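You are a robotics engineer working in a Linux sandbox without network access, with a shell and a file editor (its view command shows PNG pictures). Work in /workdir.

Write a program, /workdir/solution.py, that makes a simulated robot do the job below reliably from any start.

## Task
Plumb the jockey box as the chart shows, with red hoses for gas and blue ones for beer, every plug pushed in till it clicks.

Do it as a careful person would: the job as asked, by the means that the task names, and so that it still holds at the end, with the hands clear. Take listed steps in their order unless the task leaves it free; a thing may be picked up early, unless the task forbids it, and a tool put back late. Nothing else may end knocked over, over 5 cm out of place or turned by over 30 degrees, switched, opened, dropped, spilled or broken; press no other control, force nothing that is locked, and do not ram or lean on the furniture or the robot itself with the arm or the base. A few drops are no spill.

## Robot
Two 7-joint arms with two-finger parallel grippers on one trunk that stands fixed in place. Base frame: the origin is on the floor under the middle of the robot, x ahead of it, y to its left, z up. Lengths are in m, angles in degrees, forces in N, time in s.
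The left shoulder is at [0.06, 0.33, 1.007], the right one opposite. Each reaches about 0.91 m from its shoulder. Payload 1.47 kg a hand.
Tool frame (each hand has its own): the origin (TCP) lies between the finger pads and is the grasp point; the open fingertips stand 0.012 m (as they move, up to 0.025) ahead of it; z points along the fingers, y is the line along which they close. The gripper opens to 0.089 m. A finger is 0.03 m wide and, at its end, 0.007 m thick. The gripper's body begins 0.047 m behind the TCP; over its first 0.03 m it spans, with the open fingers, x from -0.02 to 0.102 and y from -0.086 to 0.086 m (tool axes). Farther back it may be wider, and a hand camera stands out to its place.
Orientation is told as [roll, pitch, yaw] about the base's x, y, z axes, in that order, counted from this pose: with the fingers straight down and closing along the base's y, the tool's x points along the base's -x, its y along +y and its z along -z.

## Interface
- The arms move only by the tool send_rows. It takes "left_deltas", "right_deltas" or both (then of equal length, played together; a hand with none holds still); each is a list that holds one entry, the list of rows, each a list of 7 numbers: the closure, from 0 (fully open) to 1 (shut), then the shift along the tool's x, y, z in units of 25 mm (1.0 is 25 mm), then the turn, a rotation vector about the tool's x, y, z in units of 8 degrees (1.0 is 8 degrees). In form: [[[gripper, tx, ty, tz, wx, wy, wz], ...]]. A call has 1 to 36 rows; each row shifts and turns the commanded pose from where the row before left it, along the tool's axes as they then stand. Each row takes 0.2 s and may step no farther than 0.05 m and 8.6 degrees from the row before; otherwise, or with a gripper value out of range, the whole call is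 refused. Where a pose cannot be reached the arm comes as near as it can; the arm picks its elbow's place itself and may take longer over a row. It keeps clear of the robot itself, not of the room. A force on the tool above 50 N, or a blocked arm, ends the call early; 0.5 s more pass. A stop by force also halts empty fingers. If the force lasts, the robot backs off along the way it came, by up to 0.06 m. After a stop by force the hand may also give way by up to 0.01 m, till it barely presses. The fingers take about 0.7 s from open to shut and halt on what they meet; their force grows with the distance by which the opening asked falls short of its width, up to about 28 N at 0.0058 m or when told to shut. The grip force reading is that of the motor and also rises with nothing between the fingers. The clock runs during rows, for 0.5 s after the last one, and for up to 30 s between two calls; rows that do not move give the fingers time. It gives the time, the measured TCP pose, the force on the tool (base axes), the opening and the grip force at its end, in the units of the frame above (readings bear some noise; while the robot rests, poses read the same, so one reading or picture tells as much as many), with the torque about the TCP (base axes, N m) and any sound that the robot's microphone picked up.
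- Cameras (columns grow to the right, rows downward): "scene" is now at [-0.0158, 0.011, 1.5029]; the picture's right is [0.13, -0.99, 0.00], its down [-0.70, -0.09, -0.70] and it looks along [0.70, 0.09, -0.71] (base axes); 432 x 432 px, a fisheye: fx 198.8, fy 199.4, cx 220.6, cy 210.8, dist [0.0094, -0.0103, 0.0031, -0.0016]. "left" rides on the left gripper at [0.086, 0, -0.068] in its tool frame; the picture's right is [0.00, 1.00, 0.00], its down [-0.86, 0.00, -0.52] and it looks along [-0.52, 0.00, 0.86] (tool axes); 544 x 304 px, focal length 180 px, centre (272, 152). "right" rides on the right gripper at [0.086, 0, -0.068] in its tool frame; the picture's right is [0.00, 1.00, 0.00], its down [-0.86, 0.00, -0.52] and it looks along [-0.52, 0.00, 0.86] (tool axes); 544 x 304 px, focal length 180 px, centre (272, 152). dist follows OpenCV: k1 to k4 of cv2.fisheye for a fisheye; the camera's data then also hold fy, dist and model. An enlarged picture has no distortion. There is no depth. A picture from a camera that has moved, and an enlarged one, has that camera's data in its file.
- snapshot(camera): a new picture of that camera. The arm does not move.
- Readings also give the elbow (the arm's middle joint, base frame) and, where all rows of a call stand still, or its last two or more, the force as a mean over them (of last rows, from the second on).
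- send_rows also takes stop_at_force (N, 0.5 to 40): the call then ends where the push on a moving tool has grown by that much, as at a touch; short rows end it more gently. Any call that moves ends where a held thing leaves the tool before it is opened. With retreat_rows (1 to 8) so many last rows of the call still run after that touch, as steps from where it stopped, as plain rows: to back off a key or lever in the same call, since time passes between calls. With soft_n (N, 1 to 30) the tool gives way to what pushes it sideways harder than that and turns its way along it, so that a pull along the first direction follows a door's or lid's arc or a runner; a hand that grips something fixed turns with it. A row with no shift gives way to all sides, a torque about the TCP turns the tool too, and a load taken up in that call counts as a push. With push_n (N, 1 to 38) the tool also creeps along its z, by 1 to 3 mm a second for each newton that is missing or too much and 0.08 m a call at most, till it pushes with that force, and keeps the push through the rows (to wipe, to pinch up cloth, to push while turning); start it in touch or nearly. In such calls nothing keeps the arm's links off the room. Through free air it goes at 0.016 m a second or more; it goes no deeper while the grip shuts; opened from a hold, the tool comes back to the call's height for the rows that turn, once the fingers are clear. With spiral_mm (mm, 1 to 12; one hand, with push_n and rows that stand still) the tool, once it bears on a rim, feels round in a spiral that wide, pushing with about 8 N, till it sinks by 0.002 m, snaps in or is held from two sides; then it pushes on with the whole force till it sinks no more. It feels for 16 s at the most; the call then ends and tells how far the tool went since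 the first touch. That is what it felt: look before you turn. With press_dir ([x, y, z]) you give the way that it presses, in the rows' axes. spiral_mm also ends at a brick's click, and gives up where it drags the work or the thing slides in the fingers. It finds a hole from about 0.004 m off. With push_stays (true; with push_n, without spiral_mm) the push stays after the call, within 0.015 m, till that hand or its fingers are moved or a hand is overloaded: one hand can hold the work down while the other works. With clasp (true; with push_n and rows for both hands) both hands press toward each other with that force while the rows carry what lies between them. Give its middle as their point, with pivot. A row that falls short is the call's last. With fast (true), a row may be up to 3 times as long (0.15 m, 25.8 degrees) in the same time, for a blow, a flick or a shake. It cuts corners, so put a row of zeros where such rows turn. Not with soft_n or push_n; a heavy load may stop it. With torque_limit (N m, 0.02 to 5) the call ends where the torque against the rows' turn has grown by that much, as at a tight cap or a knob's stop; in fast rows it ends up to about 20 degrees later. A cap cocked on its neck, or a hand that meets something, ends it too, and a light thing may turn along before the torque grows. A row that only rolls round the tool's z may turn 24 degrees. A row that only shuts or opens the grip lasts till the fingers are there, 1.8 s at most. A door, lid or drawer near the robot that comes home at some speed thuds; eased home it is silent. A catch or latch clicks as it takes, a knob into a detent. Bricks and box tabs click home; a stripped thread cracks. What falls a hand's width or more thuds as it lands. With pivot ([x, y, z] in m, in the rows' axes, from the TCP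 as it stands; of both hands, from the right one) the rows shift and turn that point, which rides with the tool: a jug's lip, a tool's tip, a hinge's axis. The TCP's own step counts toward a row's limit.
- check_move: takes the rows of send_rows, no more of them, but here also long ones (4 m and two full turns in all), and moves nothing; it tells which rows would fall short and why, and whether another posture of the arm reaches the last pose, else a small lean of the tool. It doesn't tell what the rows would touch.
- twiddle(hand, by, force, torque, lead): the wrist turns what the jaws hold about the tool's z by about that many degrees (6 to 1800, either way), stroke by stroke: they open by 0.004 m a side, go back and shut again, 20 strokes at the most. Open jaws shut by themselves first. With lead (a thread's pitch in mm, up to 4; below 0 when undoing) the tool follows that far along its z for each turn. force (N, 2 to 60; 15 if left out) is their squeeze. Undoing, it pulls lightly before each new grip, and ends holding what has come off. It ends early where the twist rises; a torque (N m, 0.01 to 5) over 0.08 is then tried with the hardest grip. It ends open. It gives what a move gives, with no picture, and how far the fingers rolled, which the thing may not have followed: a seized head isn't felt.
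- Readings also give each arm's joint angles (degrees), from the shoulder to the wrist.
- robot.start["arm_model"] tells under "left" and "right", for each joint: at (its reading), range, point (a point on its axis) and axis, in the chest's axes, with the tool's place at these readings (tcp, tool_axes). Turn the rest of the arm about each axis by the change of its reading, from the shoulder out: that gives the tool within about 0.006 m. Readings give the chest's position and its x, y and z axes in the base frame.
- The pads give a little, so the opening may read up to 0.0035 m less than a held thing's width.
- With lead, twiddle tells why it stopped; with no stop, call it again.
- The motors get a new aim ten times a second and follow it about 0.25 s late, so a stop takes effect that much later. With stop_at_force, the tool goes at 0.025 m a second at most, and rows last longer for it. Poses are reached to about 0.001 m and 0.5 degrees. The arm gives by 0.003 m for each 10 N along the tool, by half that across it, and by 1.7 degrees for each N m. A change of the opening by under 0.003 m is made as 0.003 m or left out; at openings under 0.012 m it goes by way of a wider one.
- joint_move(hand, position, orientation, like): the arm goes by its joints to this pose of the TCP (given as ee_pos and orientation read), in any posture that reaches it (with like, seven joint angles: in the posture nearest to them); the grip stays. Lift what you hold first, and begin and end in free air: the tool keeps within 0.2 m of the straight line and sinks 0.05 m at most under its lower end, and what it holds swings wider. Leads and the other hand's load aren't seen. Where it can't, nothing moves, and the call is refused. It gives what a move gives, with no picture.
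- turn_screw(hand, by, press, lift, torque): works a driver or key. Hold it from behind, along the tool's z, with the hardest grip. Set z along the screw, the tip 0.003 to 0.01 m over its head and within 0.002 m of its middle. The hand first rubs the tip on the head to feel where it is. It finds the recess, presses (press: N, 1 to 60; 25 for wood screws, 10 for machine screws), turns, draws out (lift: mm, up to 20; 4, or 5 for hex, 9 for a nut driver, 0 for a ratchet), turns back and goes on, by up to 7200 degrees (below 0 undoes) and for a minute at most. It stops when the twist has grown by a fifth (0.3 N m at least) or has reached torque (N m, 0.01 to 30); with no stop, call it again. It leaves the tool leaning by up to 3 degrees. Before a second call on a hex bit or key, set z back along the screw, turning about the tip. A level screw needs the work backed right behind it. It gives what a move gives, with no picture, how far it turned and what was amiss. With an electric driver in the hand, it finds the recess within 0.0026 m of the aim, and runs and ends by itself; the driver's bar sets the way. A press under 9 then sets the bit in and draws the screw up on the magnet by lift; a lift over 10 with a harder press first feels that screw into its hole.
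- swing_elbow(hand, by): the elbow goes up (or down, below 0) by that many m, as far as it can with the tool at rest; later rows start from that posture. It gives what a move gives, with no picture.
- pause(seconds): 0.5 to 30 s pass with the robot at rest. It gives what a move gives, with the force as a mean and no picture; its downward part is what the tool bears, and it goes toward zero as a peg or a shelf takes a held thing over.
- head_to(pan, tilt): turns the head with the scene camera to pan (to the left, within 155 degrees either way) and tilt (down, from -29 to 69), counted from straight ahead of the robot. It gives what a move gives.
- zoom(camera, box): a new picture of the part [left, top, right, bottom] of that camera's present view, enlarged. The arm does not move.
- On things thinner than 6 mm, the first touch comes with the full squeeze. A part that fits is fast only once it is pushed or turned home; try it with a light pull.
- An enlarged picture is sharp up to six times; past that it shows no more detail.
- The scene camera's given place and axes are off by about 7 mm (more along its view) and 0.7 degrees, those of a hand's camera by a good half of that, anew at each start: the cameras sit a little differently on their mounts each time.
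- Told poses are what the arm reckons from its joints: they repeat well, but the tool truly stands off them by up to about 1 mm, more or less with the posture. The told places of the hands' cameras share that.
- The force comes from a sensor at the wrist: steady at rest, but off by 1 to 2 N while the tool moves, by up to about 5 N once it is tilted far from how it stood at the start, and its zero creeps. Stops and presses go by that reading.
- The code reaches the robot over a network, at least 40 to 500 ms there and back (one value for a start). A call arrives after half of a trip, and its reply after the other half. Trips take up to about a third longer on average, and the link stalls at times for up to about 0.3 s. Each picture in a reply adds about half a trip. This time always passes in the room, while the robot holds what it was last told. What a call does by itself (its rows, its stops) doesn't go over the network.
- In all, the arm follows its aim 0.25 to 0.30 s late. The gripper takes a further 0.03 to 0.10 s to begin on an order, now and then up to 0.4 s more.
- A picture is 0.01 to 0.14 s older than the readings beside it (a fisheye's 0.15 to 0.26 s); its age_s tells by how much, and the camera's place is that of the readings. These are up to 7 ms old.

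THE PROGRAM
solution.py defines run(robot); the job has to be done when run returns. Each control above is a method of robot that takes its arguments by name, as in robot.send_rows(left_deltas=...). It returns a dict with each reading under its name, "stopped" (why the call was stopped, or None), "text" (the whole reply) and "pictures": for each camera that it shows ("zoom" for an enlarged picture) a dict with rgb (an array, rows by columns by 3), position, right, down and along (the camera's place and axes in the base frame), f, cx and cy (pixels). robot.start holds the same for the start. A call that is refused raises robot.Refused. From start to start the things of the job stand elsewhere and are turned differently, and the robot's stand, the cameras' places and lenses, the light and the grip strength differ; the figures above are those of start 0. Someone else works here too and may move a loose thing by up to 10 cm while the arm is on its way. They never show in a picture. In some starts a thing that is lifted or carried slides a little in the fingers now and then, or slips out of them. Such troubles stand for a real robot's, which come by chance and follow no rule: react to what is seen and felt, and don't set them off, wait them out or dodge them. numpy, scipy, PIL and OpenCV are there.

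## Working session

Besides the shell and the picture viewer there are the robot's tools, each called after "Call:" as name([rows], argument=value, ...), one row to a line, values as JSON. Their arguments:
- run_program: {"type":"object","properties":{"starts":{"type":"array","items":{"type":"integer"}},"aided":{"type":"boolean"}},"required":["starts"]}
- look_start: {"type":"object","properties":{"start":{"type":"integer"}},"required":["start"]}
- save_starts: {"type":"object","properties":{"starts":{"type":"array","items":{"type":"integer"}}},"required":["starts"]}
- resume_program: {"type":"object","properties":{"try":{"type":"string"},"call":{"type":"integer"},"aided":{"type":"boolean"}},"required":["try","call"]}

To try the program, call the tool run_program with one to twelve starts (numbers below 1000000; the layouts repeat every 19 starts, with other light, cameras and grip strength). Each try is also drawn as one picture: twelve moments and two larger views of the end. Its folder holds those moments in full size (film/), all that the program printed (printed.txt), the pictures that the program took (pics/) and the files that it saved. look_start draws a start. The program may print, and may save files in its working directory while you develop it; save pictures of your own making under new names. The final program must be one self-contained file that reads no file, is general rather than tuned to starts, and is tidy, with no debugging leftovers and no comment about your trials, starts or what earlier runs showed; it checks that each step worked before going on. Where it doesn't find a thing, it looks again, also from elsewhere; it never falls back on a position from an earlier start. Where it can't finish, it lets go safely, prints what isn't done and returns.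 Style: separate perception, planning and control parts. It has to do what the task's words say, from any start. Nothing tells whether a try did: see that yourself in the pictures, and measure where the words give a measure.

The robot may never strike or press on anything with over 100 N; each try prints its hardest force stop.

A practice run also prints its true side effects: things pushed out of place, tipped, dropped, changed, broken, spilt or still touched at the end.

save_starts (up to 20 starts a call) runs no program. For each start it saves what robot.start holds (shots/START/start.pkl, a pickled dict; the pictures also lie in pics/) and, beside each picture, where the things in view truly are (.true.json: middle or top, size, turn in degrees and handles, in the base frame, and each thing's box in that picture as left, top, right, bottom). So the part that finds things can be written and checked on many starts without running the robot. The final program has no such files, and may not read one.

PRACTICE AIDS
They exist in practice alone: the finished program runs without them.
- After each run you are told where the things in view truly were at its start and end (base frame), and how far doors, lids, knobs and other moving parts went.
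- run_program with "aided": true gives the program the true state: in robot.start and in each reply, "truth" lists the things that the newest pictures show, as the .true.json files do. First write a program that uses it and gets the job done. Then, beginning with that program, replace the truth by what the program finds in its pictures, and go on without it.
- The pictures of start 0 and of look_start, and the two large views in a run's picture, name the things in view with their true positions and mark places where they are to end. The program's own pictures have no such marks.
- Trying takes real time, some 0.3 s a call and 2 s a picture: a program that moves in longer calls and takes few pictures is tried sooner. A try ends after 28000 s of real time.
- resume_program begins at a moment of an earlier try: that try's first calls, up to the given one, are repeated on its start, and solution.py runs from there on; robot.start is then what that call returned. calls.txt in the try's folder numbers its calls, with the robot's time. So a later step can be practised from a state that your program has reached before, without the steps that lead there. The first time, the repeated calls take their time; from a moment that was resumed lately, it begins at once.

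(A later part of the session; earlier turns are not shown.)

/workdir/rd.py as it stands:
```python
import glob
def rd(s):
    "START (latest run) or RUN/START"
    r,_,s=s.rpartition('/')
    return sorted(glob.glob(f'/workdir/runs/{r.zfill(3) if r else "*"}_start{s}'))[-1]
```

```bash
cd /workdir && sed -n 286,372p src/5_plans.py; cat src/6_control.py
```

```text
        way = way_to(socket, lift, grasp.grip, grasp.hand, bench, tether_of(hose))
        if way and way_is_clear([grasp.pose, lift], bench) and keeps_off([grasp.pose, lift, way[0]], survey.strands):
            yield [Errand(grasp, [lift], way, socket)]


# ---- Looking ahead -------------------------------------------------------------------
# Here a hose is a line of points from one plug's tip to the other's. Lines come in stacks, so
# that many ways in which a hose might lie are weighed at once.

def plugs_on(lines):
    """Where the plug at the start of each of these lines is held, and the way that it points."""
    outward = unit((lines[:, 0] - lines[:, 5]) * [1, 1, 0])
    return lines[:, 0] - (STEM_END - HOLD_DISTANCE) * outward, np.arctan2(outward[:, 1], outward[:, 0])


def taking_costs(lines, hand, bench):
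    """How hard it is for this hand to take the plug at the start of each line, other hoses aside.

    At about BLOCKED it has to be shifted first, and at twice that it can only be drawn away by its hose.
    """
    points, yaws = plugs_on(lines)
    reach, inside = stretch(points, hand), bench.inside(points)
    poses = np.column_stack(np.broadcast_arrays(*points.T[:2], bench.table + BODY_RADIUS, yaws, -LEANS["box"][0], 0))
    return (3 * np.maximum(reach - 0.55, 0) + 3 * np.maximum(0.24 - reach, 0) + 2 * np.maximum(0.07 - inside, 0)
            + 2 * BLOCKED * (ramp(clearance(poses, bench, PLUG_OPENINGS[0]), 0.02, -0.035) + ramp(inside, 0.03, 0.0)))


def gaps(lines, others):
    """How far, seen from above, each point of a line is from the other line."""
    first, second = (some[..., 0] + 1j * some[..., 1] for some in (lines, others))
    return np.abs(first[:, :, None] - second[:, None]).min(2)


def crowding(lines, others):
    """How much another hose, and more so its plugs, is in the way of the fingers at the start of each line."""
    room = np.minimum(gaps(lines[:, 2:6], others), gaps(lines[:, 2:6], others[:, np.r_[1:5, -5:-1]]) - 0.006).min(1)
    return 1.7 * BLOCKED * ramp(room, 0.036, 0.0)


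def burden(uppers, lowers):
    """How much of a hose comes up with one that it lies on; one that ends nearby just slides off."""
    runs = np.linspace(0, STRETCHED, LINE_POINTS)
    return 2 * BLOCKED * np.max((gaps(uppers, lowers) < 0.008) * ramp(np.minimum(runs, runs[::-1]), 0, 0.27), axis=1)


def highest(values):
    return functools.reduce(np.maximum, values, np.zeros((1, 1)))


def span_of(panel, bench):
    return np.linalg.norm(bench.keg_socket(panel).point - panel.point)


class Outlook:
    """How hard it will be to connect the loose hoses, in each order in which that can be done.

    A finished hose arches over the table and the hoses that are still on it. The arches that are there or come
    next count the most, as there is time to get out from under the others.
    """
    ARCH_WEIGHTS = (1.5, 1.5, 0.7, 0.5)

    def __init__(self, survey, bench, shifted=None, lays=None):
        """With `lays`, it is for each of the ways in which the `shifted` hose may come to lie."""
        self.bench, self.hoses = bench, [hose for hose in survey.hoses if not hose.anchor]
        self.panels = [socket for socket in bench.sockets if not socket.on_keg and not socket.filled]
        lines = {hose: lays.lines if hose is shifted else hose.line(hose.ends[0])[None] for hose in self.hoses}
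        ends = {hose: sorted([line, line[:, ::-1]], key=lambda end: -end[:, 0, 1].mean()) for hose, line in lines.items()}
        arches = {None: survey.strands, **{panel: expected_course(panel, bench) for panel in self.panels}}
        self.taking = {hose: sum(taking_costs(end, hand, bench) for end, hand in zip(ends[hose], HANDS)) for hose in self.hoses}
        self.crowded, self.burdened, self.hindered = {}, {}, {}
        for hose, other in itertools.permutations(self.hoses, 2):
            is_under = other in hose.under
            if shifted in (hose, other) and (lays.high or not (is_under or hose in other.under)):
                is_under = other is shifted
            self.crowded[hose, other] = np.array([crowding(end, lines[other]) for end in ends[hose]])
            self.burdened[hose, other] = burden(lines[other], lines[hose]) if is_under else 0
        for hose, (panel, strands) in itertools.product(self.hoses, arches.items()):
            depth = np.maximum(lines[hose][..., 0].mean(1) - strands[:, 0].min(initial=np.inf), 0)
            self.hindered[hose, panel] = np.array([hindrance(*plugs_on(end), strands, bench) for end in ends[hose]] + [1.2 * depth])

    def access(self, hose, later, built):
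        """How hard it is to get at both plugs of a hose, with these still on the table and those connections built."""
        return (self.taking[hose] * (1.5 if built else 1) + highest(self.crowded[hose, other] for other in later).sum(0)
                + highest(weight * self.hindered[hose, arch] for arch, weight in zip((None,) + built, self.ARCH_WEIGHTS)).sum(0))

    def difficulty(self, hose, panel, later, built):
        """Of each colour the long connection should come first, as the short one bows out over more of the table."""

# ======================================================================================
# Control
# ======================================================================================

FULL_OPENING = 0.0888
PARK_POSTURE = (40, -65, -30, 130, -30, 110, -115)
CAMERA_PLACE = np.array([0.086, 0.0, -0.068])
CAMERA_AXES = np.array([[0.0, 1.0, 0.0], [-0.855, 0.0, -0.519], [-0.519, 0.0, 0.855]]).T


class Link:
    """Gives the robot its orders and keeps the newest readings."""

    def __init__(self, robot):
        self.robot, self.reply, self.clicks = robot, robot.start, 0

    def order(self, control, **arguments):
        try:
            self.reply = getattr(self.robot, control)(**arguments)
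        except self.robot.Refused as refusal:
            raise Trouble(f"the robot refused a move ({refusal})")
        self.clicks += "snap" in self.reply["text"] or "click" in self.reply["text"]

    @property
    def stopped(self):
        return self.reply["stopped"]

    @property
    def touched(self):
        """Whether the last move was ended by a force."""
        return "force" in (self.stopped or "")


class Hand:
    """One arm with its gripper and its camera."""

    def __init__(self, link, name):
        self.link, self.robot, self.name = link, link.robot, name
        self.pose, self.closure = park_pose(name), 0.0
        self.mount = np.zeros(6)

    def read(self, what):
        return np.array(self.link.reply[f"{self.name}_{what}"], float)

    @property
    def tool(self):
        return self.read("ee_pos"), Rotation.from_euler("xyz", self.read("orientation"), degrees=True).as_matrix() @ FINGERS_DOWN

    @property
    def point(self):
        """The measured place of the point between the fingertips."""
        tcp, axes = self.tool
        return tcp + axes @ HOLD_POINT

    @property
    def force(self):
        return self.read("ft_force")

    @property
    def load(self):
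        return np.array([self.force, self.read("torque")])

    @property
    def holds_plug(self):
        return 0.0135 < self.read("width") < 0.0195

    @property
    def holds_hose(self):
        return 0.002 < self.read("width") < 0.0105

    @property
    def here(self):
        """The measured pose; `pose` is the one last asked for."""
        pitch, roll, yaw = Rotation.from_matrix(self.tool[1] @ FINGERS_DOWN).as_euler("yxz")
        return pose_at(self.point, self.pose[3] + wrap(yaw - self.pose[3]), pitch, roll)

    @property
    def is_parked(self):
        return np.linalg.norm(self.point - park_pose(self.name)[:3]) < 0.02

    def rows(self, poses):
        (tcp, axes), rows = self.tool, []
        for next_tcp, next_axes in zip(*tool_of(poses)):
            shift, twist = (next_tcp - tcp) @ axes / 0.025, np.degrees(rotvec_of(axes.T @ next_axes)) / 8
            rows.append([self.closure, *shift.tolist(), *twist.tolist()])
            tcp, axes = next_tcp, next_axes
        return rows

    def send(self, rows, **options):
        send_together([self], [rows], **options)

    def reaches(self, waypoints):
        """Whether the arm could pass through these poses from where it is."""
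        poses = through(self.pose, waypoints, step=0.3, twist=0.6)
        try:
            answer = self.robot.check_move(**{f"{self.name}_deltas": [self.rows(poses)]})
        except self.robot.Refused as refusal:
            note("   refused", refusal)  #DEV
            return False
        if "every row is in reach" not in answer["text"]: note("   check", len(poses), answer["text"][:300])  #DEV
        return "every row is in reach" in answer["text"]

    def distances(self, poses):
        """How far the hand is from each of these poses, turns counted in."""
        (tcp, axes), (tcps, all_axes) = self.tool, tool_of(poses)
        return np.linalg.norm(tcps - tcp, axis=1) + 0.1 * np.linalg.norm(all_axes - axes, axis=(1, 2))

    def move(self, *waypoints, **options):
        return move_together([self], [waypoints], **options)

    def nudge(self, shift, twist=np.zeros(3)):
        """Shift and turn the hand's aim a little, whatever it presses on."""
        axes = self.tool[1]
        self.send([[self.closure, *(shift @ axes / 0.025).tolist(), *(np.degrees(twist @ axes) / 8).tolist()]])

    def go(self, *waypoints, **options):
        if not self.move(*waypoints, **options):
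            raise Trouble(f"the {self.name} hand was stopped on its way")

    def jaws(self, opening):
        self.closure = float(np.clip(1 - opening / FULL_OPENING, 0, 1))
        self.send([[self.closure] + [0.0] * 6])

    def settle_in_park(self):
        """Go by the joints to the waiting posture."""
        self.pose = park_pose(self.name)
        tcp, axes = tool_of(self.pose)
        angles = Rotation.from_matrix(axes @ FINGERS_DOWN).as_euler("xyz", degrees=True)
        self.link.order("joint_move", hand=self.name, position=tcp.tolist(), orientation=angles.tolist(), like=list(PARK_POSTURE))

    def raw_view(self, points=None, margin=0.03):
        """A picture from the hand's camera, enlarged round these points if any are given."""
        if points is None:
            return View.of(self.robot.snapshot(camera=self.name)["pictures"][self.name])
        tcp, axes = self.tool
        camera = View(None, tcp + axes @ CAMERA_PLACE, axes @ CAMERA_AXES, 180.0, np.array([272.0, 152.0]))
        pixels = camera.project(points)
        spare = margin * camera.f / np.linalg.norm(np.mean(points, 0) - camera.position)
        half = np.clip(np.max((np.ptp(pixels, axis=0) / 2 + spare) / camera.centre), 1 / 6, 1) * camera.centre
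        middle = np.clip((pixels.min(0) + pixels.max(0)) / 2, half, 2 * camera.centre - half)
        box = np.round(np.r_[middle - half, middle + half]).astype(int).tolist()
        return View.of(self.robot.zoom(camera=self.name, box=box)["pictures"]["zoom"])

    def view(self, points=None, margin=0.03):
        return self.raw_view(points, margin).corrected(self.mount)


def send_together(hands, rows, **options):
    hands[0].link.order("send_rows", **{f"{hand.name}_deltas": [some] for hand, some in zip(hands, rows)}, **options)
    for hand in hands: trace(hand, options)  #DEV


def move_together(hands, ways, step=0.035, **options):
    """Take the hands through their waypoints in step; True if nothing stopped them on the way."""
    poses = through(np.array([hand.here for hand in hands]), np.swapaxes(ways, 0, 1), step=step)
    for first in range(0, len(poses), 36):
        parts = np.swapaxes(poses[first:first + 36], 0, 1)
        send_together(hands, [hand.rows(part) for hand, part in zip(hands, parts)], **options)
        away = np.max([hand.distances(part) for hand, part in zip(hands, parts)], axis=0)
        arrived = away[-1] < 0.02 and not hands[0].link.stopped
        for hand, part in zip(hands, parts):
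            hand.pose = part[-1 if arrived else away.argmin()]
        if not arrived:
            return False
    return True


class Head:
    """The scene camera, which looks the table over in enlarged tiles."""
    TILES = [(x, y) for y in (-0.31, 0.13) for x in (-0.88, -0.44, 0, 0.44, 0.88)]
    ANGLES = [(0, 57), (10, 53), (-10, 53), (0, 62)]

    def __init__(self, robot):
        self.robot, self.lens = robot, robot.start["pictures"]["scene"]
        self.mount, self.angles = np.zeros(6), itertools.cycle(self.ANGLES)

    def take_next_angle(self):
        pan, tilt = next(self.angles)
        self.robot.head_to(pan=pan, tilt=tilt)
        self.robot.pause(seconds=0.5)

    def pixel(self, x, y):
        """Where the fisheye shows the direction (x, y, 1) of the camera's frame."""
        lens, slope = self.lens, np.hypot(x, y) + 1e-9
        angle = np.arctan(slope)
        angle *= 1 + sum(k * angle ** (2 * i + 2) for i, k in enumerate(lens["dist"]))
        return lens["cx"] + lens["f"] * angle * x / slope, lens["cy"] + lens["fy"] * angle * y / slope

    def tile(self, x, y, half=0.23):
        box = [self.pixel(x - half, y)[0], self.pixel(x, y - half)[1],
               self.pixel(x + half, y)[0], self.pixel(x, y + half)[1]]
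        return View.of(self.robot.zoom(camera="scene", box=[round(edge) for edge in box])["pictures"]["zoom"])

    def raw_views(self):
        return [self.tile(x, y) for x, y in self.TILES]

    def views(self):
        return [view.corrected(self.mount) for view in self.raw_views()]
```

Call:
run_program(starts=[152,153,155,156,157,158,160,164])

```text
start 152: the program ran to its end; ended at 1696 s after 631 calls; force stops 0; side effects: none; picture: runs/035_start152/film.png
truly, at the start (base frame, m): blue hose middle [0.47, 0.097, 0.744]; blue hose plug middle [0.468, 0.443, 0.748], turned 178.0 degrees; blue hose plug middle [0.469, -0.248, 0.748], turned 176.0 degrees; red hose middle [0.511, 0.103, 0.744]; red hose plug middle [0.518, 0.448, 0.748], turned 176.0 degrees; red hose plug middle [0.505, -0.243, 0.748], turned 177.0 degrees; blue hose middle [0.579, 0.021, 0.744]; blue hose plug middle [0.562, 0.367, 0.748], turned 176.0 degrees; blue hose plug middle [0.595, -0.324, 0.748], turned 127.0 degrees; red hose middle [0.6, 0.141, 0.744]; red hose plug middle [0.581, 0.486, 0.748], turned 166.0 degrees; red hose plug middle [0.617, -0.204, 0.748], turned 129.0 degrees
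truly, at the end (base frame, m): blue hose middle [0.587, -0.148, 0.86]; blue hose plug middle [0.679, -0.02, 0.8], turned -25.0 degrees; blue hose plug middle [0.722, -0.26, 0.917], turned -120.0 degrees; red hose middle [0.566, 0.371, 0.881]; red hose plug middle [0.696, 0.277, 0.792], turned 3.0 degrees; red hose plug middle [0.718, 0.444, 0.917], turned 121.0 degrees; blue hose middle [0.592, 0.246, 0.836]; blue hose plug middle [0.714, 0.392, 0.917], turned -60.0 degrees; blue hose plug middle [0.679, 0.05, 0.8], turned 137.0 degrees; red hose middle [0.631, 0.009, 0.856]; red hose plug middle [0.692, 0.213, 0.792], turned -49.0 degrees; red hose plug middle [0.72, -0.208, 0.917], turned -120.0 degrees
the hose could not be lifted; trying again
All four hoses are plugged in, each plug with a click.

start 153: the program ran to its end; ended at 2598 s after 1137 calls; force stops 0; side effects: none; picture: runs/035_start153/film.png
truly, at the start (base frame, m): blue hose middle [0.447, -0.043, 0.744]; blue hose plug middle [0.499, 0.298, 0.748], turned -174.0 degrees; blue hose plug middle [0.393, -0.384, 0.748], turned -172.0 degrees; red hose middle [0.457, 0.243, 0.744]; red hose plug middle [0.532, 0.582, 0.748], turned 152.0 degrees; red hose plug middle [0.392, -0.098, 0.748], turned 167.0 degrees; blue hose middle [0.365, 0.047, 0.744]; blue hose plug middle [0.419, 0.388, 0.748], turned 169.0 degrees; blue hose plug middle [0.308, -0.294, 0.748], turned 167.0 degrees; red hose middle [0.473, 0.157, 0.746]; red hose plug middle [0.447, 0.497, 0.748], turned -35.0 degrees; red hose plug middle [0.471, -0.182, 0.748], turned 174.0 degrees; small cider keg middle [0.576, -0.23, 0.823], turned -88.0 degrees
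truly, at the end (base frame, m): blue hose middle [0.469, 0.234, 0.83]; blue hose plug middle [0.554, 0.401, 0.917], turned -61.0 degrees; blue hose plug middle [0.547, 0.042, 0.8], turned -157.0 degrees; red hose middle [0.413, 0.397, 0.857]; red hose plug middle [0.549, 0.452, 0.917], turned -60.0 degrees; red hose plug middle [0.542, 0.287, 0.792], turned -94.0 degrees; blue hose middle [0.534, -0.227, 0.854]; blue hose plug middle [0.577, -0.256, 0.917], turned 14.0 degrees; blue hose plug middle [0.549, -0.028, 0.8], turned -142.0 degrees; red hose middle [0.486, 0.015, 0.85]; red hose plug middle [0.538, 0.224, 0.792], turned -47.0 degrees; red hose plug middle [0.575, -0.204, 0.917], turned -119.0 degrees
the left hand was stopped on its way; trying again
the left hand was stopped on its way; trying again
the left hand was stopped on its way; trying again
the left hand was stopped on its way; trying again
All four hoses are plugged in, each plug with a click.

start 155: the program ran to its end; ended at 1283 s after 619 calls; force stops 0; side effects: jockey blue hose a on the floor; jockey blue hose b on the floor; jockey red hose a on the floor; jockey red hose b on the floor; picture: runs/035_start155/film.png
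truly, at the start (base frame, m): blue hose middle [0.45, -0.151, 0.746]; blue hose plug middle [0.383, 0.187, 0.748], turned -166.0 degrees; blue hose plug middle [0.518, -0.488, 0.748], turned 10.0 degrees; red hose middle [0.48, -0.036, 0.749]; red hose plug middle [0.523, 0.29, 0.749], turned -113.0 degrees; red hose plug middle [0.54, -0.37, 0.748], turned -149.0 degrees; blue hose middle [0.466, 0.008, 0.744]; blue hose plug middle [0.463, 0.354, 0.748], turned -173.0 degrees; blue hose plug middle [0.467, -0.337, 0.748], turned -172.0 degrees; red hose middle [0.505, 0.041, 0.744]; red hose plug middle [0.508, 0.381, 0.748], turned 167.0 degrees; red hose plug middle [0.516, -0.301, 0.749], turned 6.0 degrees; twin gas regulator middle [0.682, 0.149, 0.873], turned -90.0 degrees
truly, at the end (base frame, m): blue hose middle [0.522, 0.149, 0.851]; blue hose plug middle [0.656, 0.297, 0.917], turned -60.0 degrees; blue hose plug middle [0.602, -0.041, 0.8], turned -125.0 degrees; red hose middle [0.525, -0.086, 0.861]; red hose plug middle [0.592, 0.117, 0.792], turned -26.0 degrees; red hose plug middle [0.615, -0.298, 0.917], turned -121.0 degrees; blue hose middle [0.167, -0.295, 0.053]; blue hose plug middle [0.345, -0.547, 0.008], turned 108.0 degrees; blue hose plug middle [0.157, -0.054, 0.048], turned -164.0 degrees; red hose middle [0.247, -0.213, 0.008]; red hose plug middle [0.214, 0.106, 0.008], turned -154.0 degrees; red hose plug middle [0.073, -0.461, 0.009], turned -69.0 degrees
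The jockey box is not fully plumbed: no plug is in the red stout socket of the regulator, the blue cider socket of the box, the blue cider socket of the keg, the red stout socket of the keg.

start 156: the program ran to its end; ended at 1842 s after 668 calls; force stops 0; side effects: none; picture: runs/035_start156/film.png
truly, at the start (base frame, m): blue hose middle [0.253, -0.181, 0.744]; blue hose plug middle [0.276, 0.153, 0.748], turned 142.0 degrees; blue hose plug middle [0.275, -0.52, 0.748], turned -3.0 degrees; red hose middle [0.327, -0.075, 0.746]; red hose plug middle [0.309, 0.261, 0.748], turned 169.0 degrees; red hose plug middle [0.208, -0.376, 0.749], turned -132.0 degrees; blue hose middle [0.439, -0.229, 0.747]; blue hose plug middle [0.442, 0.11, 0.748], turned 180.0 degrees; blue hose plug middle [0.424, -0.565, 0.748], turned -17.0 degrees; red hose middle [0.405, -0.064, 0.744]; red hose plug middle [0.399, 0.281, 0.748], turned -175.0 degrees; red hose plug middle [0.415, -0.409, 0.748], turned -165.0 degrees; twin gas regulator middle [0.566, 0.055, 0.873], turned -81.0 degrees; small stout keg middle [0.515, 0.23, 0.823], turned -90.0 degrees; jockey box middle [0.664, -0.197, 0.874], turned -91.0 degrees; plumbing chart middle [0.76, 0.203, 0.943], turned -83.0 degrees
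truly, at the end (base frame, m): blue hose middle [0.469, -0.224, 0.881]; blue hose plug middle [0.481, -0.228, 0.8], turned -112.0 degrees; blue hose plug middle [0.557, -0.451, 0.917], turned -120.0 degrees; red hose middle [0.465, 0.079, 0.854]; red hose plug middle [0.515, 0.256, 0.917], turned -60.0 degrees; blue hose middle [0.442, 0.035, 0.833]; blue hose plug middle [0.515, 0.204, 0.917], turned -60.0 degrees; blue hose plug middle [0.483, -0.158, 0.8], turned -147.0 degrees; red hose middle [0.439, -0.205, 0.842]; red hose plug middle [0.481, 0.009, 0.792], turned -18.0 degrees; red hose plug middle [0.562, -0.4, 0.917], turned -120.0 degrees
All four hoses are plugged in, each plug with a click.

start 157: the program ran to its end; ended at 1364 s after 575 calls; force stops 0; side effects: none; picture: runs/035_start157/film.png
truly, at the start (base frame, m): blue hose middle [0.424, -0.164, 0.744]; blue hose plug middle [0.359, 0.172, 0.748], turned -158.0 degrees; blue hose plug middle [0.492, -0.5, 0.748], turned -162.0 degrees; red hose middle [0.441, 0.119, 0.747]; red hose plug middle [0.496, 0.457, 0.748], turned 166.0 degrees; red hose plug middle [0.353, -0.204, 0.749], turned -124.0 degrees; blue hose middle [0.504, -0.123, 0.744]; blue hose plug middle [0.459, 0.216, 0.748], turned 132.0 degrees; blue hose plug middle [0.579, -0.459, 0.748], turned 25.0 degrees; red hose middle [0.45, -0.032, 0.748]; red hose plug middle [0.483, 0.291, 0.748], turned -180.0 degrees; red hose plug middle [0.259, -0.249, 0.707], turned -140.0 degrees
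truly, at the end (base frame, m): blue hose middle [0.5, -0.252, 0.86]; blue hose plug middle [0.561, -0.116, 0.8], turned -8.0 degrees; blue hose plug middle [0.655, -0.344, 0.917], turned -119.0 degrees; red hose middle [0.473, 0.302, 0.848]; red hose plug middle [0.606, 0.366, 0.917], turned -60.0 degrees; red hose plug middle [0.593, 0.188, 0.792], turned -117.0 degrees; blue hose middle [0.515, 0.148, 0.837]; blue hose plug middle [0.606, 0.314, 0.917], turned -60.0 degrees; blue hose plug middle [0.559, -0.046, 0.8], turned 170.0 degrees; red hose middle [0.543, -0.086, 0.862]; red hose plug middle [0.597, 0.124, 0.792], turned -26.0 degrees; red hose plug middle [0.648, -0.292, 0.917], turned -119.0 degrees
All four hoses are plugged in, each plug with a click.

start 158: the program ran to its end; ended at 3317 s after 1445 calls; force stops 0; side effects: none; picture: runs/035_start158/film.png
truly, at the start (base frame, m): blue hose middle [0.57, -0.147, 0.744]; blue hose plug middle [0.561, 0.199, 0.748], turned -171.0 degrees; blue hose plug middle [0.582, -0.493, 0.748], turned 8.0 degrees; red hose middle [0.434, 0.03, 0.744]; red hose plug middle [0.397, 0.373, 0.748], turned 166.0 degrees; red hose plug middle [0.449, -0.313, 0.748], turned 137.0 degrees; blue hose middle [0.488, -0.118, 0.746]; blue hose plug middle [0.509, 0.227, 0.749], turned -95.0 degrees; blue hose plug middle [0.468, -0.463, 0.748], turned 44.0 degrees; red hose middle [0.517, 0.05, 0.744]; red hose plug middle [0.47, 0.392, 0.748], turned -160.0 degrees; red hose plug middle [0.562, -0.293, 0.748], turned -164.0 degrees
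truly, at the end (base frame, m): blue hose middle [0.519, -0.26, 0.767]; blue hose plug middle [0.614, -0.058, 0.8], turned -47.0 degrees; blue hose plug middle [0.44, -0.494, 0.748], turned -150.0 degrees; red hose middle [0.563, -0.094, 0.846]; red hose plug middle [0.592, 0.124, 0.792], turned -2.0 degrees; red hose plug middle [0.66, -0.308, 0.917], turned -121.0 degrees; blue hose middle [0.537, -0.225, 0.826]; blue hose plug middle [0.615, -0.128, 0.8], turned -53.0 degrees; blue hose plug middle [0.667, -0.359, 0.917], turned -120.0 degrees; red hose middle [0.515, 0.312, 0.847]; red hose plug middle [0.661, 0.354, 0.917], turned -60.0 degrees; red hose plug middle [0.591, 0.188, 0.792], turned -118.0 degrees
the left hand was stopped on its way; trying again
the right hand was stopped on its way; trying again
the right hand was stopped on its way; trying again
the right hand was stopped on its way; trying again
the right hand was stopped on its way; trying again
the hose could not be lifted; trying again
the left hand was stopped on its way; trying again
the right hand was stopped on its way; trying again
the hose could not be lifted; trying again
the left hand was stopped on its way; trying again
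The jockey box is not fully plumbed: no plug is in the blue stout socket of the keg.

start 160: the program ran to its end; ended at 1460 s after 609 calls; force stops 0; side effects: none; picture: runs/035_start160/film.png
truly, at the start (base frame, m): blue hose middle [0.269, -0.063, 0.744]; blue hose plug middle [0.249, 0.283, 0.748], turned -179.0 degrees; blue hose plug middle [0.287, -0.407, 0.748], turned 179.0 degrees; red hose middle [0.343, 0.139, 0.748]; red hose plug middle [0.355, 0.476, 0.748], turned 167.0 degrees; red hose plug middle [0.363, -0.201, 0.749], turned -92.0 degrees; blue hose middle [0.367, -0.083, 0.744]; blue hose plug middle [0.372, 0.261, 0.748], turned -178.0 degrees; blue hose plug middle [0.359, -0.426, 0.748], turned -159.0 degrees; red hose middle [0.395, -0.01, 0.744]; red hose plug middle [0.39, 0.335, 0.748], turned 178.0 degrees; red hose plug middle [0.399, -0.356, 0.748], turned 179.0 degrees; small cider keg middle [0.535, -0.317, 0.823], turned -93.0 degrees; twin gas regulator middle [0.551, 0.149, 0.873], turned -90.0 degrees; jockey box middle [0.687, -0.085, 0.874], turned -91.0 degrees; small stout keg middle [0.521, 0.338, 0.823], turned -72.0 degrees
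truly, at the end (base frame, m): blue hose middle [0.401, -0.231, 0.863]; blue hose plug middle [0.504, -0.115, 0.8], turned -61.0 degrees; blue hose plug middle [0.534, -0.343, 0.917], turned -120.0 degrees; red hose middle [0.372, 0.309, 0.845]; red hose plug middle [0.514, 0.362, 0.917], turned -59.0 degrees; red hose plug middle [0.46, 0.181, 0.792], turned -169.0 degrees; blue hose middle [0.427, 0.154, 0.839]; blue hose plug middle [0.529, 0.313, 0.917], turned -59.0 degrees; blue hose plug middle [0.505, -0.045, 0.8], turned -140.0 degrees; red hose middle [0.45, -0.094, 0.837]; red hose plug middle [0.46, 0.117, 0.792], turned -50.0 degrees; red hose plug middle [0.537, -0.291, 0.917], turned -120.0 degrees
All four hoses are plugged in, each plug with a click.

start 164: the program ran to its end; ended at 1505 s after 532 calls; force stops 0; side effects: none; picture: runs/035_start164/film.png
truly, at the start (base frame, m): blue hose middle [0.417, 0.048, 0.746]; blue hose plug middle [0.437, 0.394, 0.748], turned -124.0 degrees; blue hose plug middle [0.392, -0.298, 0.748], turned -172.0 degrees; red hose middle [0.423, 0.016, 0.744]; red hose plug middle [0.38, 0.357, 0.748], turned -163.0 degrees; red hose plug middle [0.464, -0.325, 0.748], turned -167.0 degrees; blue hose middle [0.502, 0.105, 0.744]; blue hose plug middle [0.503, 0.451, 0.748], turned 178.0 degrees; blue hose plug middle [0.5, -0.24, 0.748], turned 175.0 degrees; red hose middle [0.617, 0.197, 0.744]; red hose plug middle [0.658, 0.534, 0.748], turned 93.0 degrees; red hose plug middle [0.589, -0.144, 0.748], turned 173.0 degrees
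truly, at the end (base frame, m): blue hose middle [0.538, -0.184, 0.862]; blue hose plug middle [0.651, -0.069, 0.8], turned -29.0 degrees; blue hose plug middle [0.662, -0.299, 0.917], turned -120.0 degrees; red hose middle [0.516, 0.354, 0.854]; red hose plug middle [0.653, 0.41, 0.917], turned -60.0 degrees; red hose plug middle [0.637, 0.232, 0.792], turned -93.0 degrees; blue hose middle [0.577, 0.195, 0.837]; blue hose plug middle [0.657, 0.358, 0.917], turned -60.0 degrees; blue hose plug middle [0.654, 0.001, 0.8], turned 167.0 degrees; red hose middle [0.605, -0.046, 0.843]; red hose plug middle [0.634, 0.168, 0.792], turned -45.0 degrees; red hose plug middle [0.663, -0.247, 0.917], turned -120.0 degrees
All four hoses are plugged in, each plug with a click.
```

```bash
cd /workdir && cp -r src src_v6 && python sm.py 155 158 153 152 2>&1 | cut -c1-220
```

```text
== 035_start155
 S1@67 L r(.50,.37,81)>(.37,.55,103)
 S2@100 L r(.52,.31,68)>(.50,.49,92)
 S3@134 L b(.46,.34,91)>(.39,.37,102)
 S4@167 L r(.37,.55,107)>(.52,.57,82)
 S5@201 L b(.43,.37,108,r-17) o27>(.39,.37,102)
 S6@240 R b(.52,-.48,-78)>box-stout & L b(.38,.18,102)>keg-stout@120 P5+ P8+
 S7@318 L b(.39,.37,114)>(.35,.35,109)
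 S8@351 R b(.47,-.30,-86)>(.34,-.57,-94)
 S9@385 R r(.48,-.17,-43)>(.43,-.37,-94)
 S10@419 R b hose.23(.42,-.14,-106 flip) o26>(.38,-.06,-90)
 S11@451 R r(.49,-.29,-46)>(.34,-.31,-93)
 S12@484 L r(.50,.49,92)>reg-cider & R r(.52,-.19,-85)>keg-cider@-120 P7+ P5+
 S13@560 !NOPLAN!
 S14@572 !NOPLAN!
 S15@584 !NOPLAN!
 S16@596 !NOPLAN!
 S17@608 !NOPLAN!
 S18@620
== 035_start158
 S1@67 L b(.56,.19,92,r-24 HI) o27>(.45,.19,101) !left hand was stopped on its way! s02
 S2@108 L b(.55,.19,273,r17 flip HI) o27>(.45,.19,281)
 S3@147 R b(.58,-.48,-88 HI)>(.50,-.53,-85) !right hand was stopped on its way! s06
 S4@184 R b(.58,-.49,-272 flip HI)>(.43,-.51,-271) !right hand was stopped on its way! s08
 S5@221 R b(.58,-.49,-93 HI)>(.43,-.51,-91) !right hand was stopped on its way! s10
 S6@258 R b(.58,-.50,-97,r17 HI) o27>(.43,-.51,-91) !right hand was stopped on its way! s12
 S7@299 R b(.57,-.50,-98,r9) o27>box-stout & L b(.45,.16,108)>keg-stout@120 !hose could not be lifted! s13
 S8@352 L b(.45,.16,291 flip HI)>(.45,.21,279) !left hand was stopped on its way! s15
 S9@388 R b(.58,-.50,-283,r-17 flip HI) o27>(.43,-.53,-272) !right hand was stopped on its way! s17
 S10@430 L r(.40,.37,97)>reg-cider & R r(.45,-.30,-95)>keg-cider@-120 P4+ P7+
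 S11@507 L b(.51,.22,90) o27>(.40,.37,99)
 S12@541 R b(.48,-.30,-90)>(.38,-.57,-92)
 S13@575 R b hose.29(.47,-.15,-60 flip HI) o26>(.46,-.11,-76) !hose could not be lifted! s25
 S14@608 L b hose.04(.41,.03,49 HI) o26>(.40,.12,105) !left hand was stopped on its way! s26
 S15@631 R r(.56,-.28,-82)>reg-stout & L r(.47,.38,98)>keg-stout@120 P5+ P7+
 S16@710 L b hose.17(.43,-.05,71) o26>(.40,-.02,95)
 S17@744 L b(.40,.09,76,r17) o27>(.47,.15,85)
 S18@782 R b(.38,-.51,-98 HI)>(.41,-.57,-87)
 S19@816 L b(.46,.12,75)>(.44,.15,86)
 S20@850 L b(.40,.13,104 HI)>(.38,.19,92)
 S21@884 R b(.41,-.48,-93 HI)>(.39,-.53,-89)
 S22@918 L b(.43,.10,79)>box-stout & R b(.57,-.52,-50)>(.44,-.55,-93) h0.21 [ 0.4 0.7 -2.4] 0.4 P6+
 S23@985xxxxxxxxxxxxxxx R b(.45,-.57,-116,r17) o27>(.46,-.51,-96)
 S24@1038xxxxxxxxxxxxxxxxxxxx L b(.37,.09,99)>box-cider & R b(.40,-.57,-101)>keg-cider@-120 h0.21 [ 0.3 1. -1.5] 0.5 P8+ P6+
 S25@1138xxxxxxxx R b(.48,-.55,-124,r17) o27>(.45,-.49,-100)
 S26@1186xxxxxxxxxxxxxxxxxxxxxxxxxxxxxxxxxxxxxxxx !NOPLAN!
 S27@1238xxxxxxxxxxxxxxxxxxxxxxxxxxxxxxxxxxxxxxxx !NOPLAN!
 S28@1290xxxxxxxxxxxxxxxxxxxxxxxxxxxxxxxxxxxxxxxx !NOPLAN!
 S29@1342xxxxxxxxxxxxxxxxxxxxxxxxxxxxxxxxxxxxxxxx !NOPLAN!
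 S30@1394xxxxxxxxxxxxxxxxxxxxxxxxxxxxxxxxxxxxxxxx !NOPLAN!
 S31@1446
== 035_start153
 S1@67 R r(.39,-.09,-92 TIP)>(.33,-.39,-102)
 S2@114 R r(.47,-.17,-98,r17 HI) o27>(.37,-.47,-94)
 S3@151 L r(.47,.27,82) o27>(.32,.65,90) !left hand was stopped on its way! s06
 S4@174 L r(.47,.27,83) o27>(.32,.65,90) !left hand was stopped on its way! s07
 S5@197 L r(.42,.21,86)>reg-cider & R r(.37,-.47,-94)>keg-cider@-120 P8+ P5+
 S6@274 L r(.47,.27,263,r9 flip) o27>(.33,.63,270) !left hand was stopped on its way! s11
 S7@298 L r(.47,.27,263,r9 flip) o27>(.33,.63,270) !left hand was stopped on its way! s12
 S8@322 L r(.47,.27,263,r24 flip) o23>(.33,.63,270)
 S9@360 L b(.42,.38,81)>(.29,.59,94)
 S10@393 R b(.33,-.09,-87)>(.35,-.41,-87)
 S11@426 L b(.50,.29,85,r-17) o27>(.37,.31,100)
 S12@462 R b(.40,-.36,-97)>box-stout & L b(.37,.31,101)>keg-stout@120 P7+ P5+
 S13@539 L r(.33,.49,92)>(.35,.65,89)
 S14@572 L r(.35,.65,91)>(.50,.65,72)
 S15@606 L r(.50,.65,74)>(.32,.65,95)
 S16@639 L r(.32,.65,122)>(.49,.63,74)
 S17@672 L r(.49,.63,80)>(.31,.65,97)
 S18@706 L r(.31,.65,113)>(.48,.63,76)
 S19@739 L r(.48,.63,73)>(.51,.61,63)
 S20@773 L r(.51,.61,62)>(.28,.63,100)
 S21@806 L r(.28,.63,107)>(.48,.65,78)
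 S22@839 L r(.48,.65,80)>(.31,.65,98)
 S23@872 L r(.31,.65,117)>(.46,.65,79)
 S24@905 R b(.34,-.24,-87)>box-cider P5+
 S25@949 R b hose.29(.32,.18,46) o26>(.37,-.21,-105)
 S26@983 L b(.34,-.05,57)>keg-cider@150 P8+
 S27@1028 L r(.41,.42,87)>(.29,.65,98)
 S28@1061 R r(.36,-.03,-84)>reg-stout@17 & L r(.29,.65,98)>keg-stout@120 P8+ P5+
 S29@1138
== 035_start152x
 S1@65 L r(.58,.48,93 HI)>(.46,.55,101)
 S2@99 R b(.59,-.32,-87)>(.46,-.37,-102)
 S3@132 NONE L r(.46,.55,106)>reg-cider & R r(.61,-.11,-74)>keg-cider@-120 P8+ P6+
 S4@211 NONE L b(.47,.43,91 HI)>(.47,.57,90)
 S5@244 NONE L r(.52,.44,89 HI)>(.51,.51,89)
 S6@277 R b(.46,-.37,-102)>box-stout & L b(.56,.30,91)>keg-stout@120 !hose could not be lifted! s12
 S7@327 L b(.50,.30,93,r17 HI) o27>(.55,.35,82)
 S8@365 R b(.47,-.32,-103)>box-stout & L b(.55,.35,82)>keg-stout@120 P5+ P7+
 S9@442 L r(.51,.50,90)>reg-stout & R r(.50,-.17,-88)>(.43,-.19,-104) P5+
 S10@507 L r(.42,-.21,234)>keg-stout@120 P8+
 S11@555 L b(.47,.57,90)>box-cider & R b(.47,-.11,-86)>keg-cider@-120 P7+ m2.7 P6+
 S12@632
```

```bash
cd /workdir && cat svm.py scm.py seg.py t17.py t32.py; cat devtail.py
```

```text
from rd import rd
import sys,glob,cv2,numpy as np
d=rd(sys.argv[1])
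ks=[int(k) for k in sys.argv[2:]] or range(1,len(glob.glob(d+'/sv*.jpg'))+1)
cols=2 if len(ks)<=4 else 3 if len(ks)<=12 else 4
W=1680//cols; ims=[]
for k in ks:
    a=cv2.imread(f'{d}/sv{k:02d}.jpg')[120:900,150:1550]
    a=cv2.resize(a,(W,int(W*780/1400)),interpolation=cv2.INTER_AREA); cv2.putText(a,str(k),(5,25),0,0.8,(0,255,255),2); ims.append(a)
while len(ims)%cols: ims.append(ims[0]*0)
cv2.imwrite('/workdir/v/sv.png',np.vstack([np.hstack(ims[i:i+cols]) for i in range(0,len(ims),cols)]))
from rd import rd
import sys,glob,cv2,numpy as np
ims=[]
for a in sys.argv[1:]:
    s,ks=a.split(':'); d=rd(s)
    for k in ks.split(','):
        im=cv2.imread(f'{d}/scene{int(k):02d}.jpg'); im=cv2.resize(im,(560,402),interpolation=cv2.INTER_AREA); cv2.putText(im,f'{s}:{k}',(5,25),0,0.8,(0,255,255),2); ims.append(im)
cols=3 if len(ims)!=4 else 2
while len(ims)%cols: ims.append(ims[0]*0)
cv2.imwrite('/workdir/v/sc.png',np.vstack([np.hstack(ims[i:i+cols]) for i in range(0,len(ims),cols)]))
import sys,glob,re
st,k=sys.argv[1].split(':'); a=int(sys.argv[2]) if len(sys.argv)>2 else 0; b=int(sys.argv[3]) if len(sys.argv)>3 else 999
d=sorted(glob.glob(f'runs/*_start{st}'))[-1] if '_' not in st else 'runs/'+st
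L=open(d+'/log.txt').read().split('\n')
i=[n for n,l in enumerate(L) if l.startswith(f'SURVEY {k} ')][0]
j=next((n for n,l in enumerate(L) if n>i and l.startswith('SURVEY')),len(L))
out=[]
for l in L[i:j]:
    l=re.sub(r" q\[.*?\]","",l); l=l if "T" in sys.argv else re.sub(r" T\[.*?\]","",l); l=l.replace("{'stop_at_force': ","{").replace(', ',' ')
    l=re.sub(r'\["stopped in row (\d+).*',r'STOP\1',l)
    out.append(l.strip()[:230])
print(len(out),'lines'); print('\n'.join(f'{n} {l}' for n,l in list(enumerate(out))[a:b]))
from sol import *
import glob,json
def load(d,k):
    b,s=load_bench(f'{d}/state{k:02d}.pkl'); t=s['top']; t['rgb']=cv2.imread(f'{d}/top{k:02d}.png')[:,:,::-1].copy()
    return b,View(**t)
if __name__=='__main__':
    b,top=load('runs/025_start109',1)
    keg=[f for f in b.fixtures if f.kind=='keg'][0]
    v=close_up(top,keg.middle,0.0004,0.09); a=v.rgb[:,:,::-1].copy()
    for i in range(-8,9):
        cv2.line(a,(0,225+25*i),(12,225+25*i),(0,255,255),1); cv2.line(a,(225+25*i,0),(225+25*i,12),(0,255,255),1)
    ps=sorted(glob.glob('runs/025_start109/pics/*.png')+glob.glob('runs/025_start109/pics/*.jpg')); print(len(ps),[p[-16:] for p in ps[10:18]])
    ims=[cv2.resize(cv2.imread(p),(805,450)) for p in ps[13:14]]
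    cv2.imwrite('v/a.png',np.hstack([cv2.resize(a,(450,450))]+ims))
from t17 import *
import sys,time
for a in sys.argv[1:]:
    d,k=a.split(':'); d=sorted(glob.glob(f'runs/*_start{d}'))[-1] if '_' not in d else 'runs/'+d
    b,top=load(d,int(k)); sv=survey_table(top,b)
    O=Outlook(sv,b); B=O.beginnings()
    print('==',a,[(h.colour[0],[None if e is None else 'S' if isinstance(e,Socket) else np.round(e.face[:2],2).tolist() for e in h.ends],len(h.under)) for h in sv.hoses])
    for h in O.hoses: print('  take',O.taking[h].round(2),'hind',O.hindered[h,None].ravel().round(2))
    for (h,p),c in sorted(B.items(),key=lambda x:x[1][0]):
        P=next(two_handed_plans(h,p,sv,b),None)
        print('  ',O.hoses.index(h),p,c.round(2),P and (plan_text(P),[round(e.grasp.cost,2) for e in P]))
    t=time.time()
    for P in itertools.islice(Planner(b).plans(sv),3): print('   >',plan_text(P))


# ---------------- dev only
import pickle as _pk, time as _t
_LOG=open('log.txt','w') if __name__!='sol' else None
def note(*a):
    s=' '.join(str(x) for x in a)
    if _LOG: _LOG.write(s+'\n'); _LOG.flush()
def trace(h,options):
    r=h.link.reply
    extra=[l for l in r['text'].split('\n') if not l.startswith(('left_','right_','chest','head pan','time_s')) and 'joints allow' not in l and l.strip()]
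    n=h.name
    note(f"   t{r['time_s']} {n[0]} {h.point.round(4).tolist()} {r[n+'_orientation']} F{r[n+'_ft_force']} T{r[n+'_torque']} w{r[n+'_width']} q{np.round(r[n+'_joint angles']).astype(int).tolist()}",options or '',extra or '')
def keep(name,obj):
    if _LOG: _pk.dump(obj,open(name+'.pkl','wb'))
def plain(v): return dict(rgb=v.rgb,position=v.position,axes=v.axes,f=v.f,centre=v.centre)
def note_bench(job,sightings,mounts):
    b=job.bench
    note('table',round(b.table,4),[(s[0][0],s[2].kind[:3],s[3] is not None) for s in sightings if s[0]!='scene'])
    note({c:(np.r_[o[:3]*1000,np.degrees(o[3:])]).round(1).tolist() for c,o in mounts.items()})
    for f in b.fixtures: note('  ',f.kind,f.drinks,(f.points*1000).round(1).tolist(),round(np.linalg.norm(f.points[0]-f.points[1])*1000,1))
_N=[0]
def note_survey(job,top,sv):
    _N[0]+=1
    def nm(e): return 'none' if e is None else (f'P({e.face[0]:.2f},{e.face[1]:.2f},{np.degrees(bearing(e.axis)):.0f},{e.score:.2f})' if isinstance(e,Plug) else f'S({e.fixture.kind[:3]},{e.drink})')
    note(f'SURVEY {_N[0]} call {getattr(job.head.robot,"_n","")}',{},[f'{h.colour[0]} {nm(h.ends[0])}-{nm(h.ends[1])} {arc_lengths(h.path)[-1]:.3f} u{len(h.under)}' for h in sv.hoses])
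    if not _LOG: return
    a=top.rgb[:,:,::-1].copy()
    cv2.imwrite(f'top{_N[0]:02d}.png',a)
    for h,c in zip(sv.hoses,[(0,255,255),(255,0,255),(0,255,0),(255,255,255)]):
        cv2.polylines(a,[np.round(top.project(h.path)).astype(np.int32)],False,c,2)
    for p in sv.strands: cv2.circle(a,tuple(np.round(top.project([p[0],p[1],job.bench.table])).astype(int)),2,(0,0,0) if p[2]-job.bench.table<0.045 else (0,140,255),-1)
    for p in sv.plugs:
        u=np.round(top.project([p.at(-0.03),p.at(0.03)])).astype(int); cv2.arrowedLine(a,tuple(u[0]),tuple(u[1]),(0,0,0),2)
    cv2.imwrite(f'sv{_N[0]:02d}.jpg',a)
    b=job.bench
    keep(f'state{_N[0]:02d}',dict(top=dict(plain(top),rgb=None),table=b.table,colour=b.colour,outline=b.outline,fixtures=[(f.kind,f.points,f.drinks) for f in b.fixtures],filled=[s.filled for s in b.sockets],mounts={'scene':job.head.mount,**{n:h.mount for n,h in job.hands.items()}}))
def plan_text(plan):
    out=[]
    for e in plan:
        g=e.grasp; d=np.degrees
        out.append(f"{g.hand[0].upper()} {g.colour[0]}{'' if g.plug else f' hose{g.behind:.2f}'}({g.pose[0]:.2f},{g.pose[1]:.2f},{d(g.pose[3]):.0f}"+(f",r{d(g.pose[5]):.0f}" if g.pose[5] else '')+(' flip' if g.flip else '')+(' TIP' if e.tipping else '')+(' HI' if not e.socket and len(e.carry)>2 else '')+f") o{g.opening*1000:.0f} -> "
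          +(f"{e.socket.fixture.kind[:3]}-{e.socket.drink}@{d(e.carry[-1][3 if e.socket.on_keg else 5]):.0f}" if e.socket else f"({e.carry[-1][0]:.2f},{e.carry[-1][1]:.2f},{d(e.carry[-1][3]):.0f})"))
    return ' & '.join(out)
def note_plan(plan):
    note('PLAN',plan_text(plan))
_H=[0]
def note_held(hand,what,grip,v=None):
    _H[0]+=1
    v=v or hand.view([hand.point],0.03)
    keep(f'held{_H[0]:02d}',dict(view=plain(v),tool=hand.tool,lean=grip.lean,tip=grip.tip.copy(),what=what,width=hand.read('width'),hand=hand.name))
    note(f'   held{_H[0]:02d}',what,(grip.tip*1000).round(1),'call',getattr(hand.robot,'_n',''))
def load_bench(path):
    s=_pk.load(open(path,'rb'))
    b=Bench(s['table'],[Fixture(k,p,d) for k,p,d in s['fixtures']],s['colour'],s['outline'])
    b.sockets=[Socket(f,i) for f in b.fixtures for i in (0,1)]
    for k,f in zip(b.sockets,s['filled']): k.filled=f
    return b,s
_S=[0,0]
def note_sight(view,grasp,found):
    _S[0]+=1
    if found: note(f'   sight{_S[0]:02d}',((found[0]-grasp.pose[:3])*1000).round(1),np.degrees(found[1]-grasp.pose[3]).round(1))
    else: note(f'   sight{_S[0]:02d} none')
    keep(f'sight{_S[0]:02d}',dict(view=plain(view),pose=grasp.pose,colour=grasp.colour,plug=grasp.plug is not None))
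def note_scene(job):
    _S[1]+=1
    a=job.head.robot.zoom(camera='scene',box=[110,105,330,265])['pictures']['zoom']['rgb']
    cv2.imwrite(f'scene{_S[1]:02d}.jpg',a[:,:,::-1]); note(f'   scene{_S[1]:02d} call',getattr(job.head.robot,'_n',''))
def resume_job(robot,d,k):
    robot.start.setdefault('pictures',{})['scene']=robot.snapshot(camera='scene')['pictures']['scene']
    job=Job(robot)
    job.bench,s=load_bench(f'/workdir/runs/{d}/state{k:02d}.pkl')
    job.head.mount=s['mounts']['scene']
    for n,h in job.hands.items(): h.mount=s['mounts'][n]; h.pose=h.here; h.closure=1-h.read('width')/FULL_OPENING
    return job
```

```bash
cd /workdir && python svm.py 155 1 2 3 4 5 6 7 8 9 10 11 12 && cp v/sv.png v/b.png && python svm.py 155 13 && cp v/sv.png v/c.png
```

```text
(no output)
```

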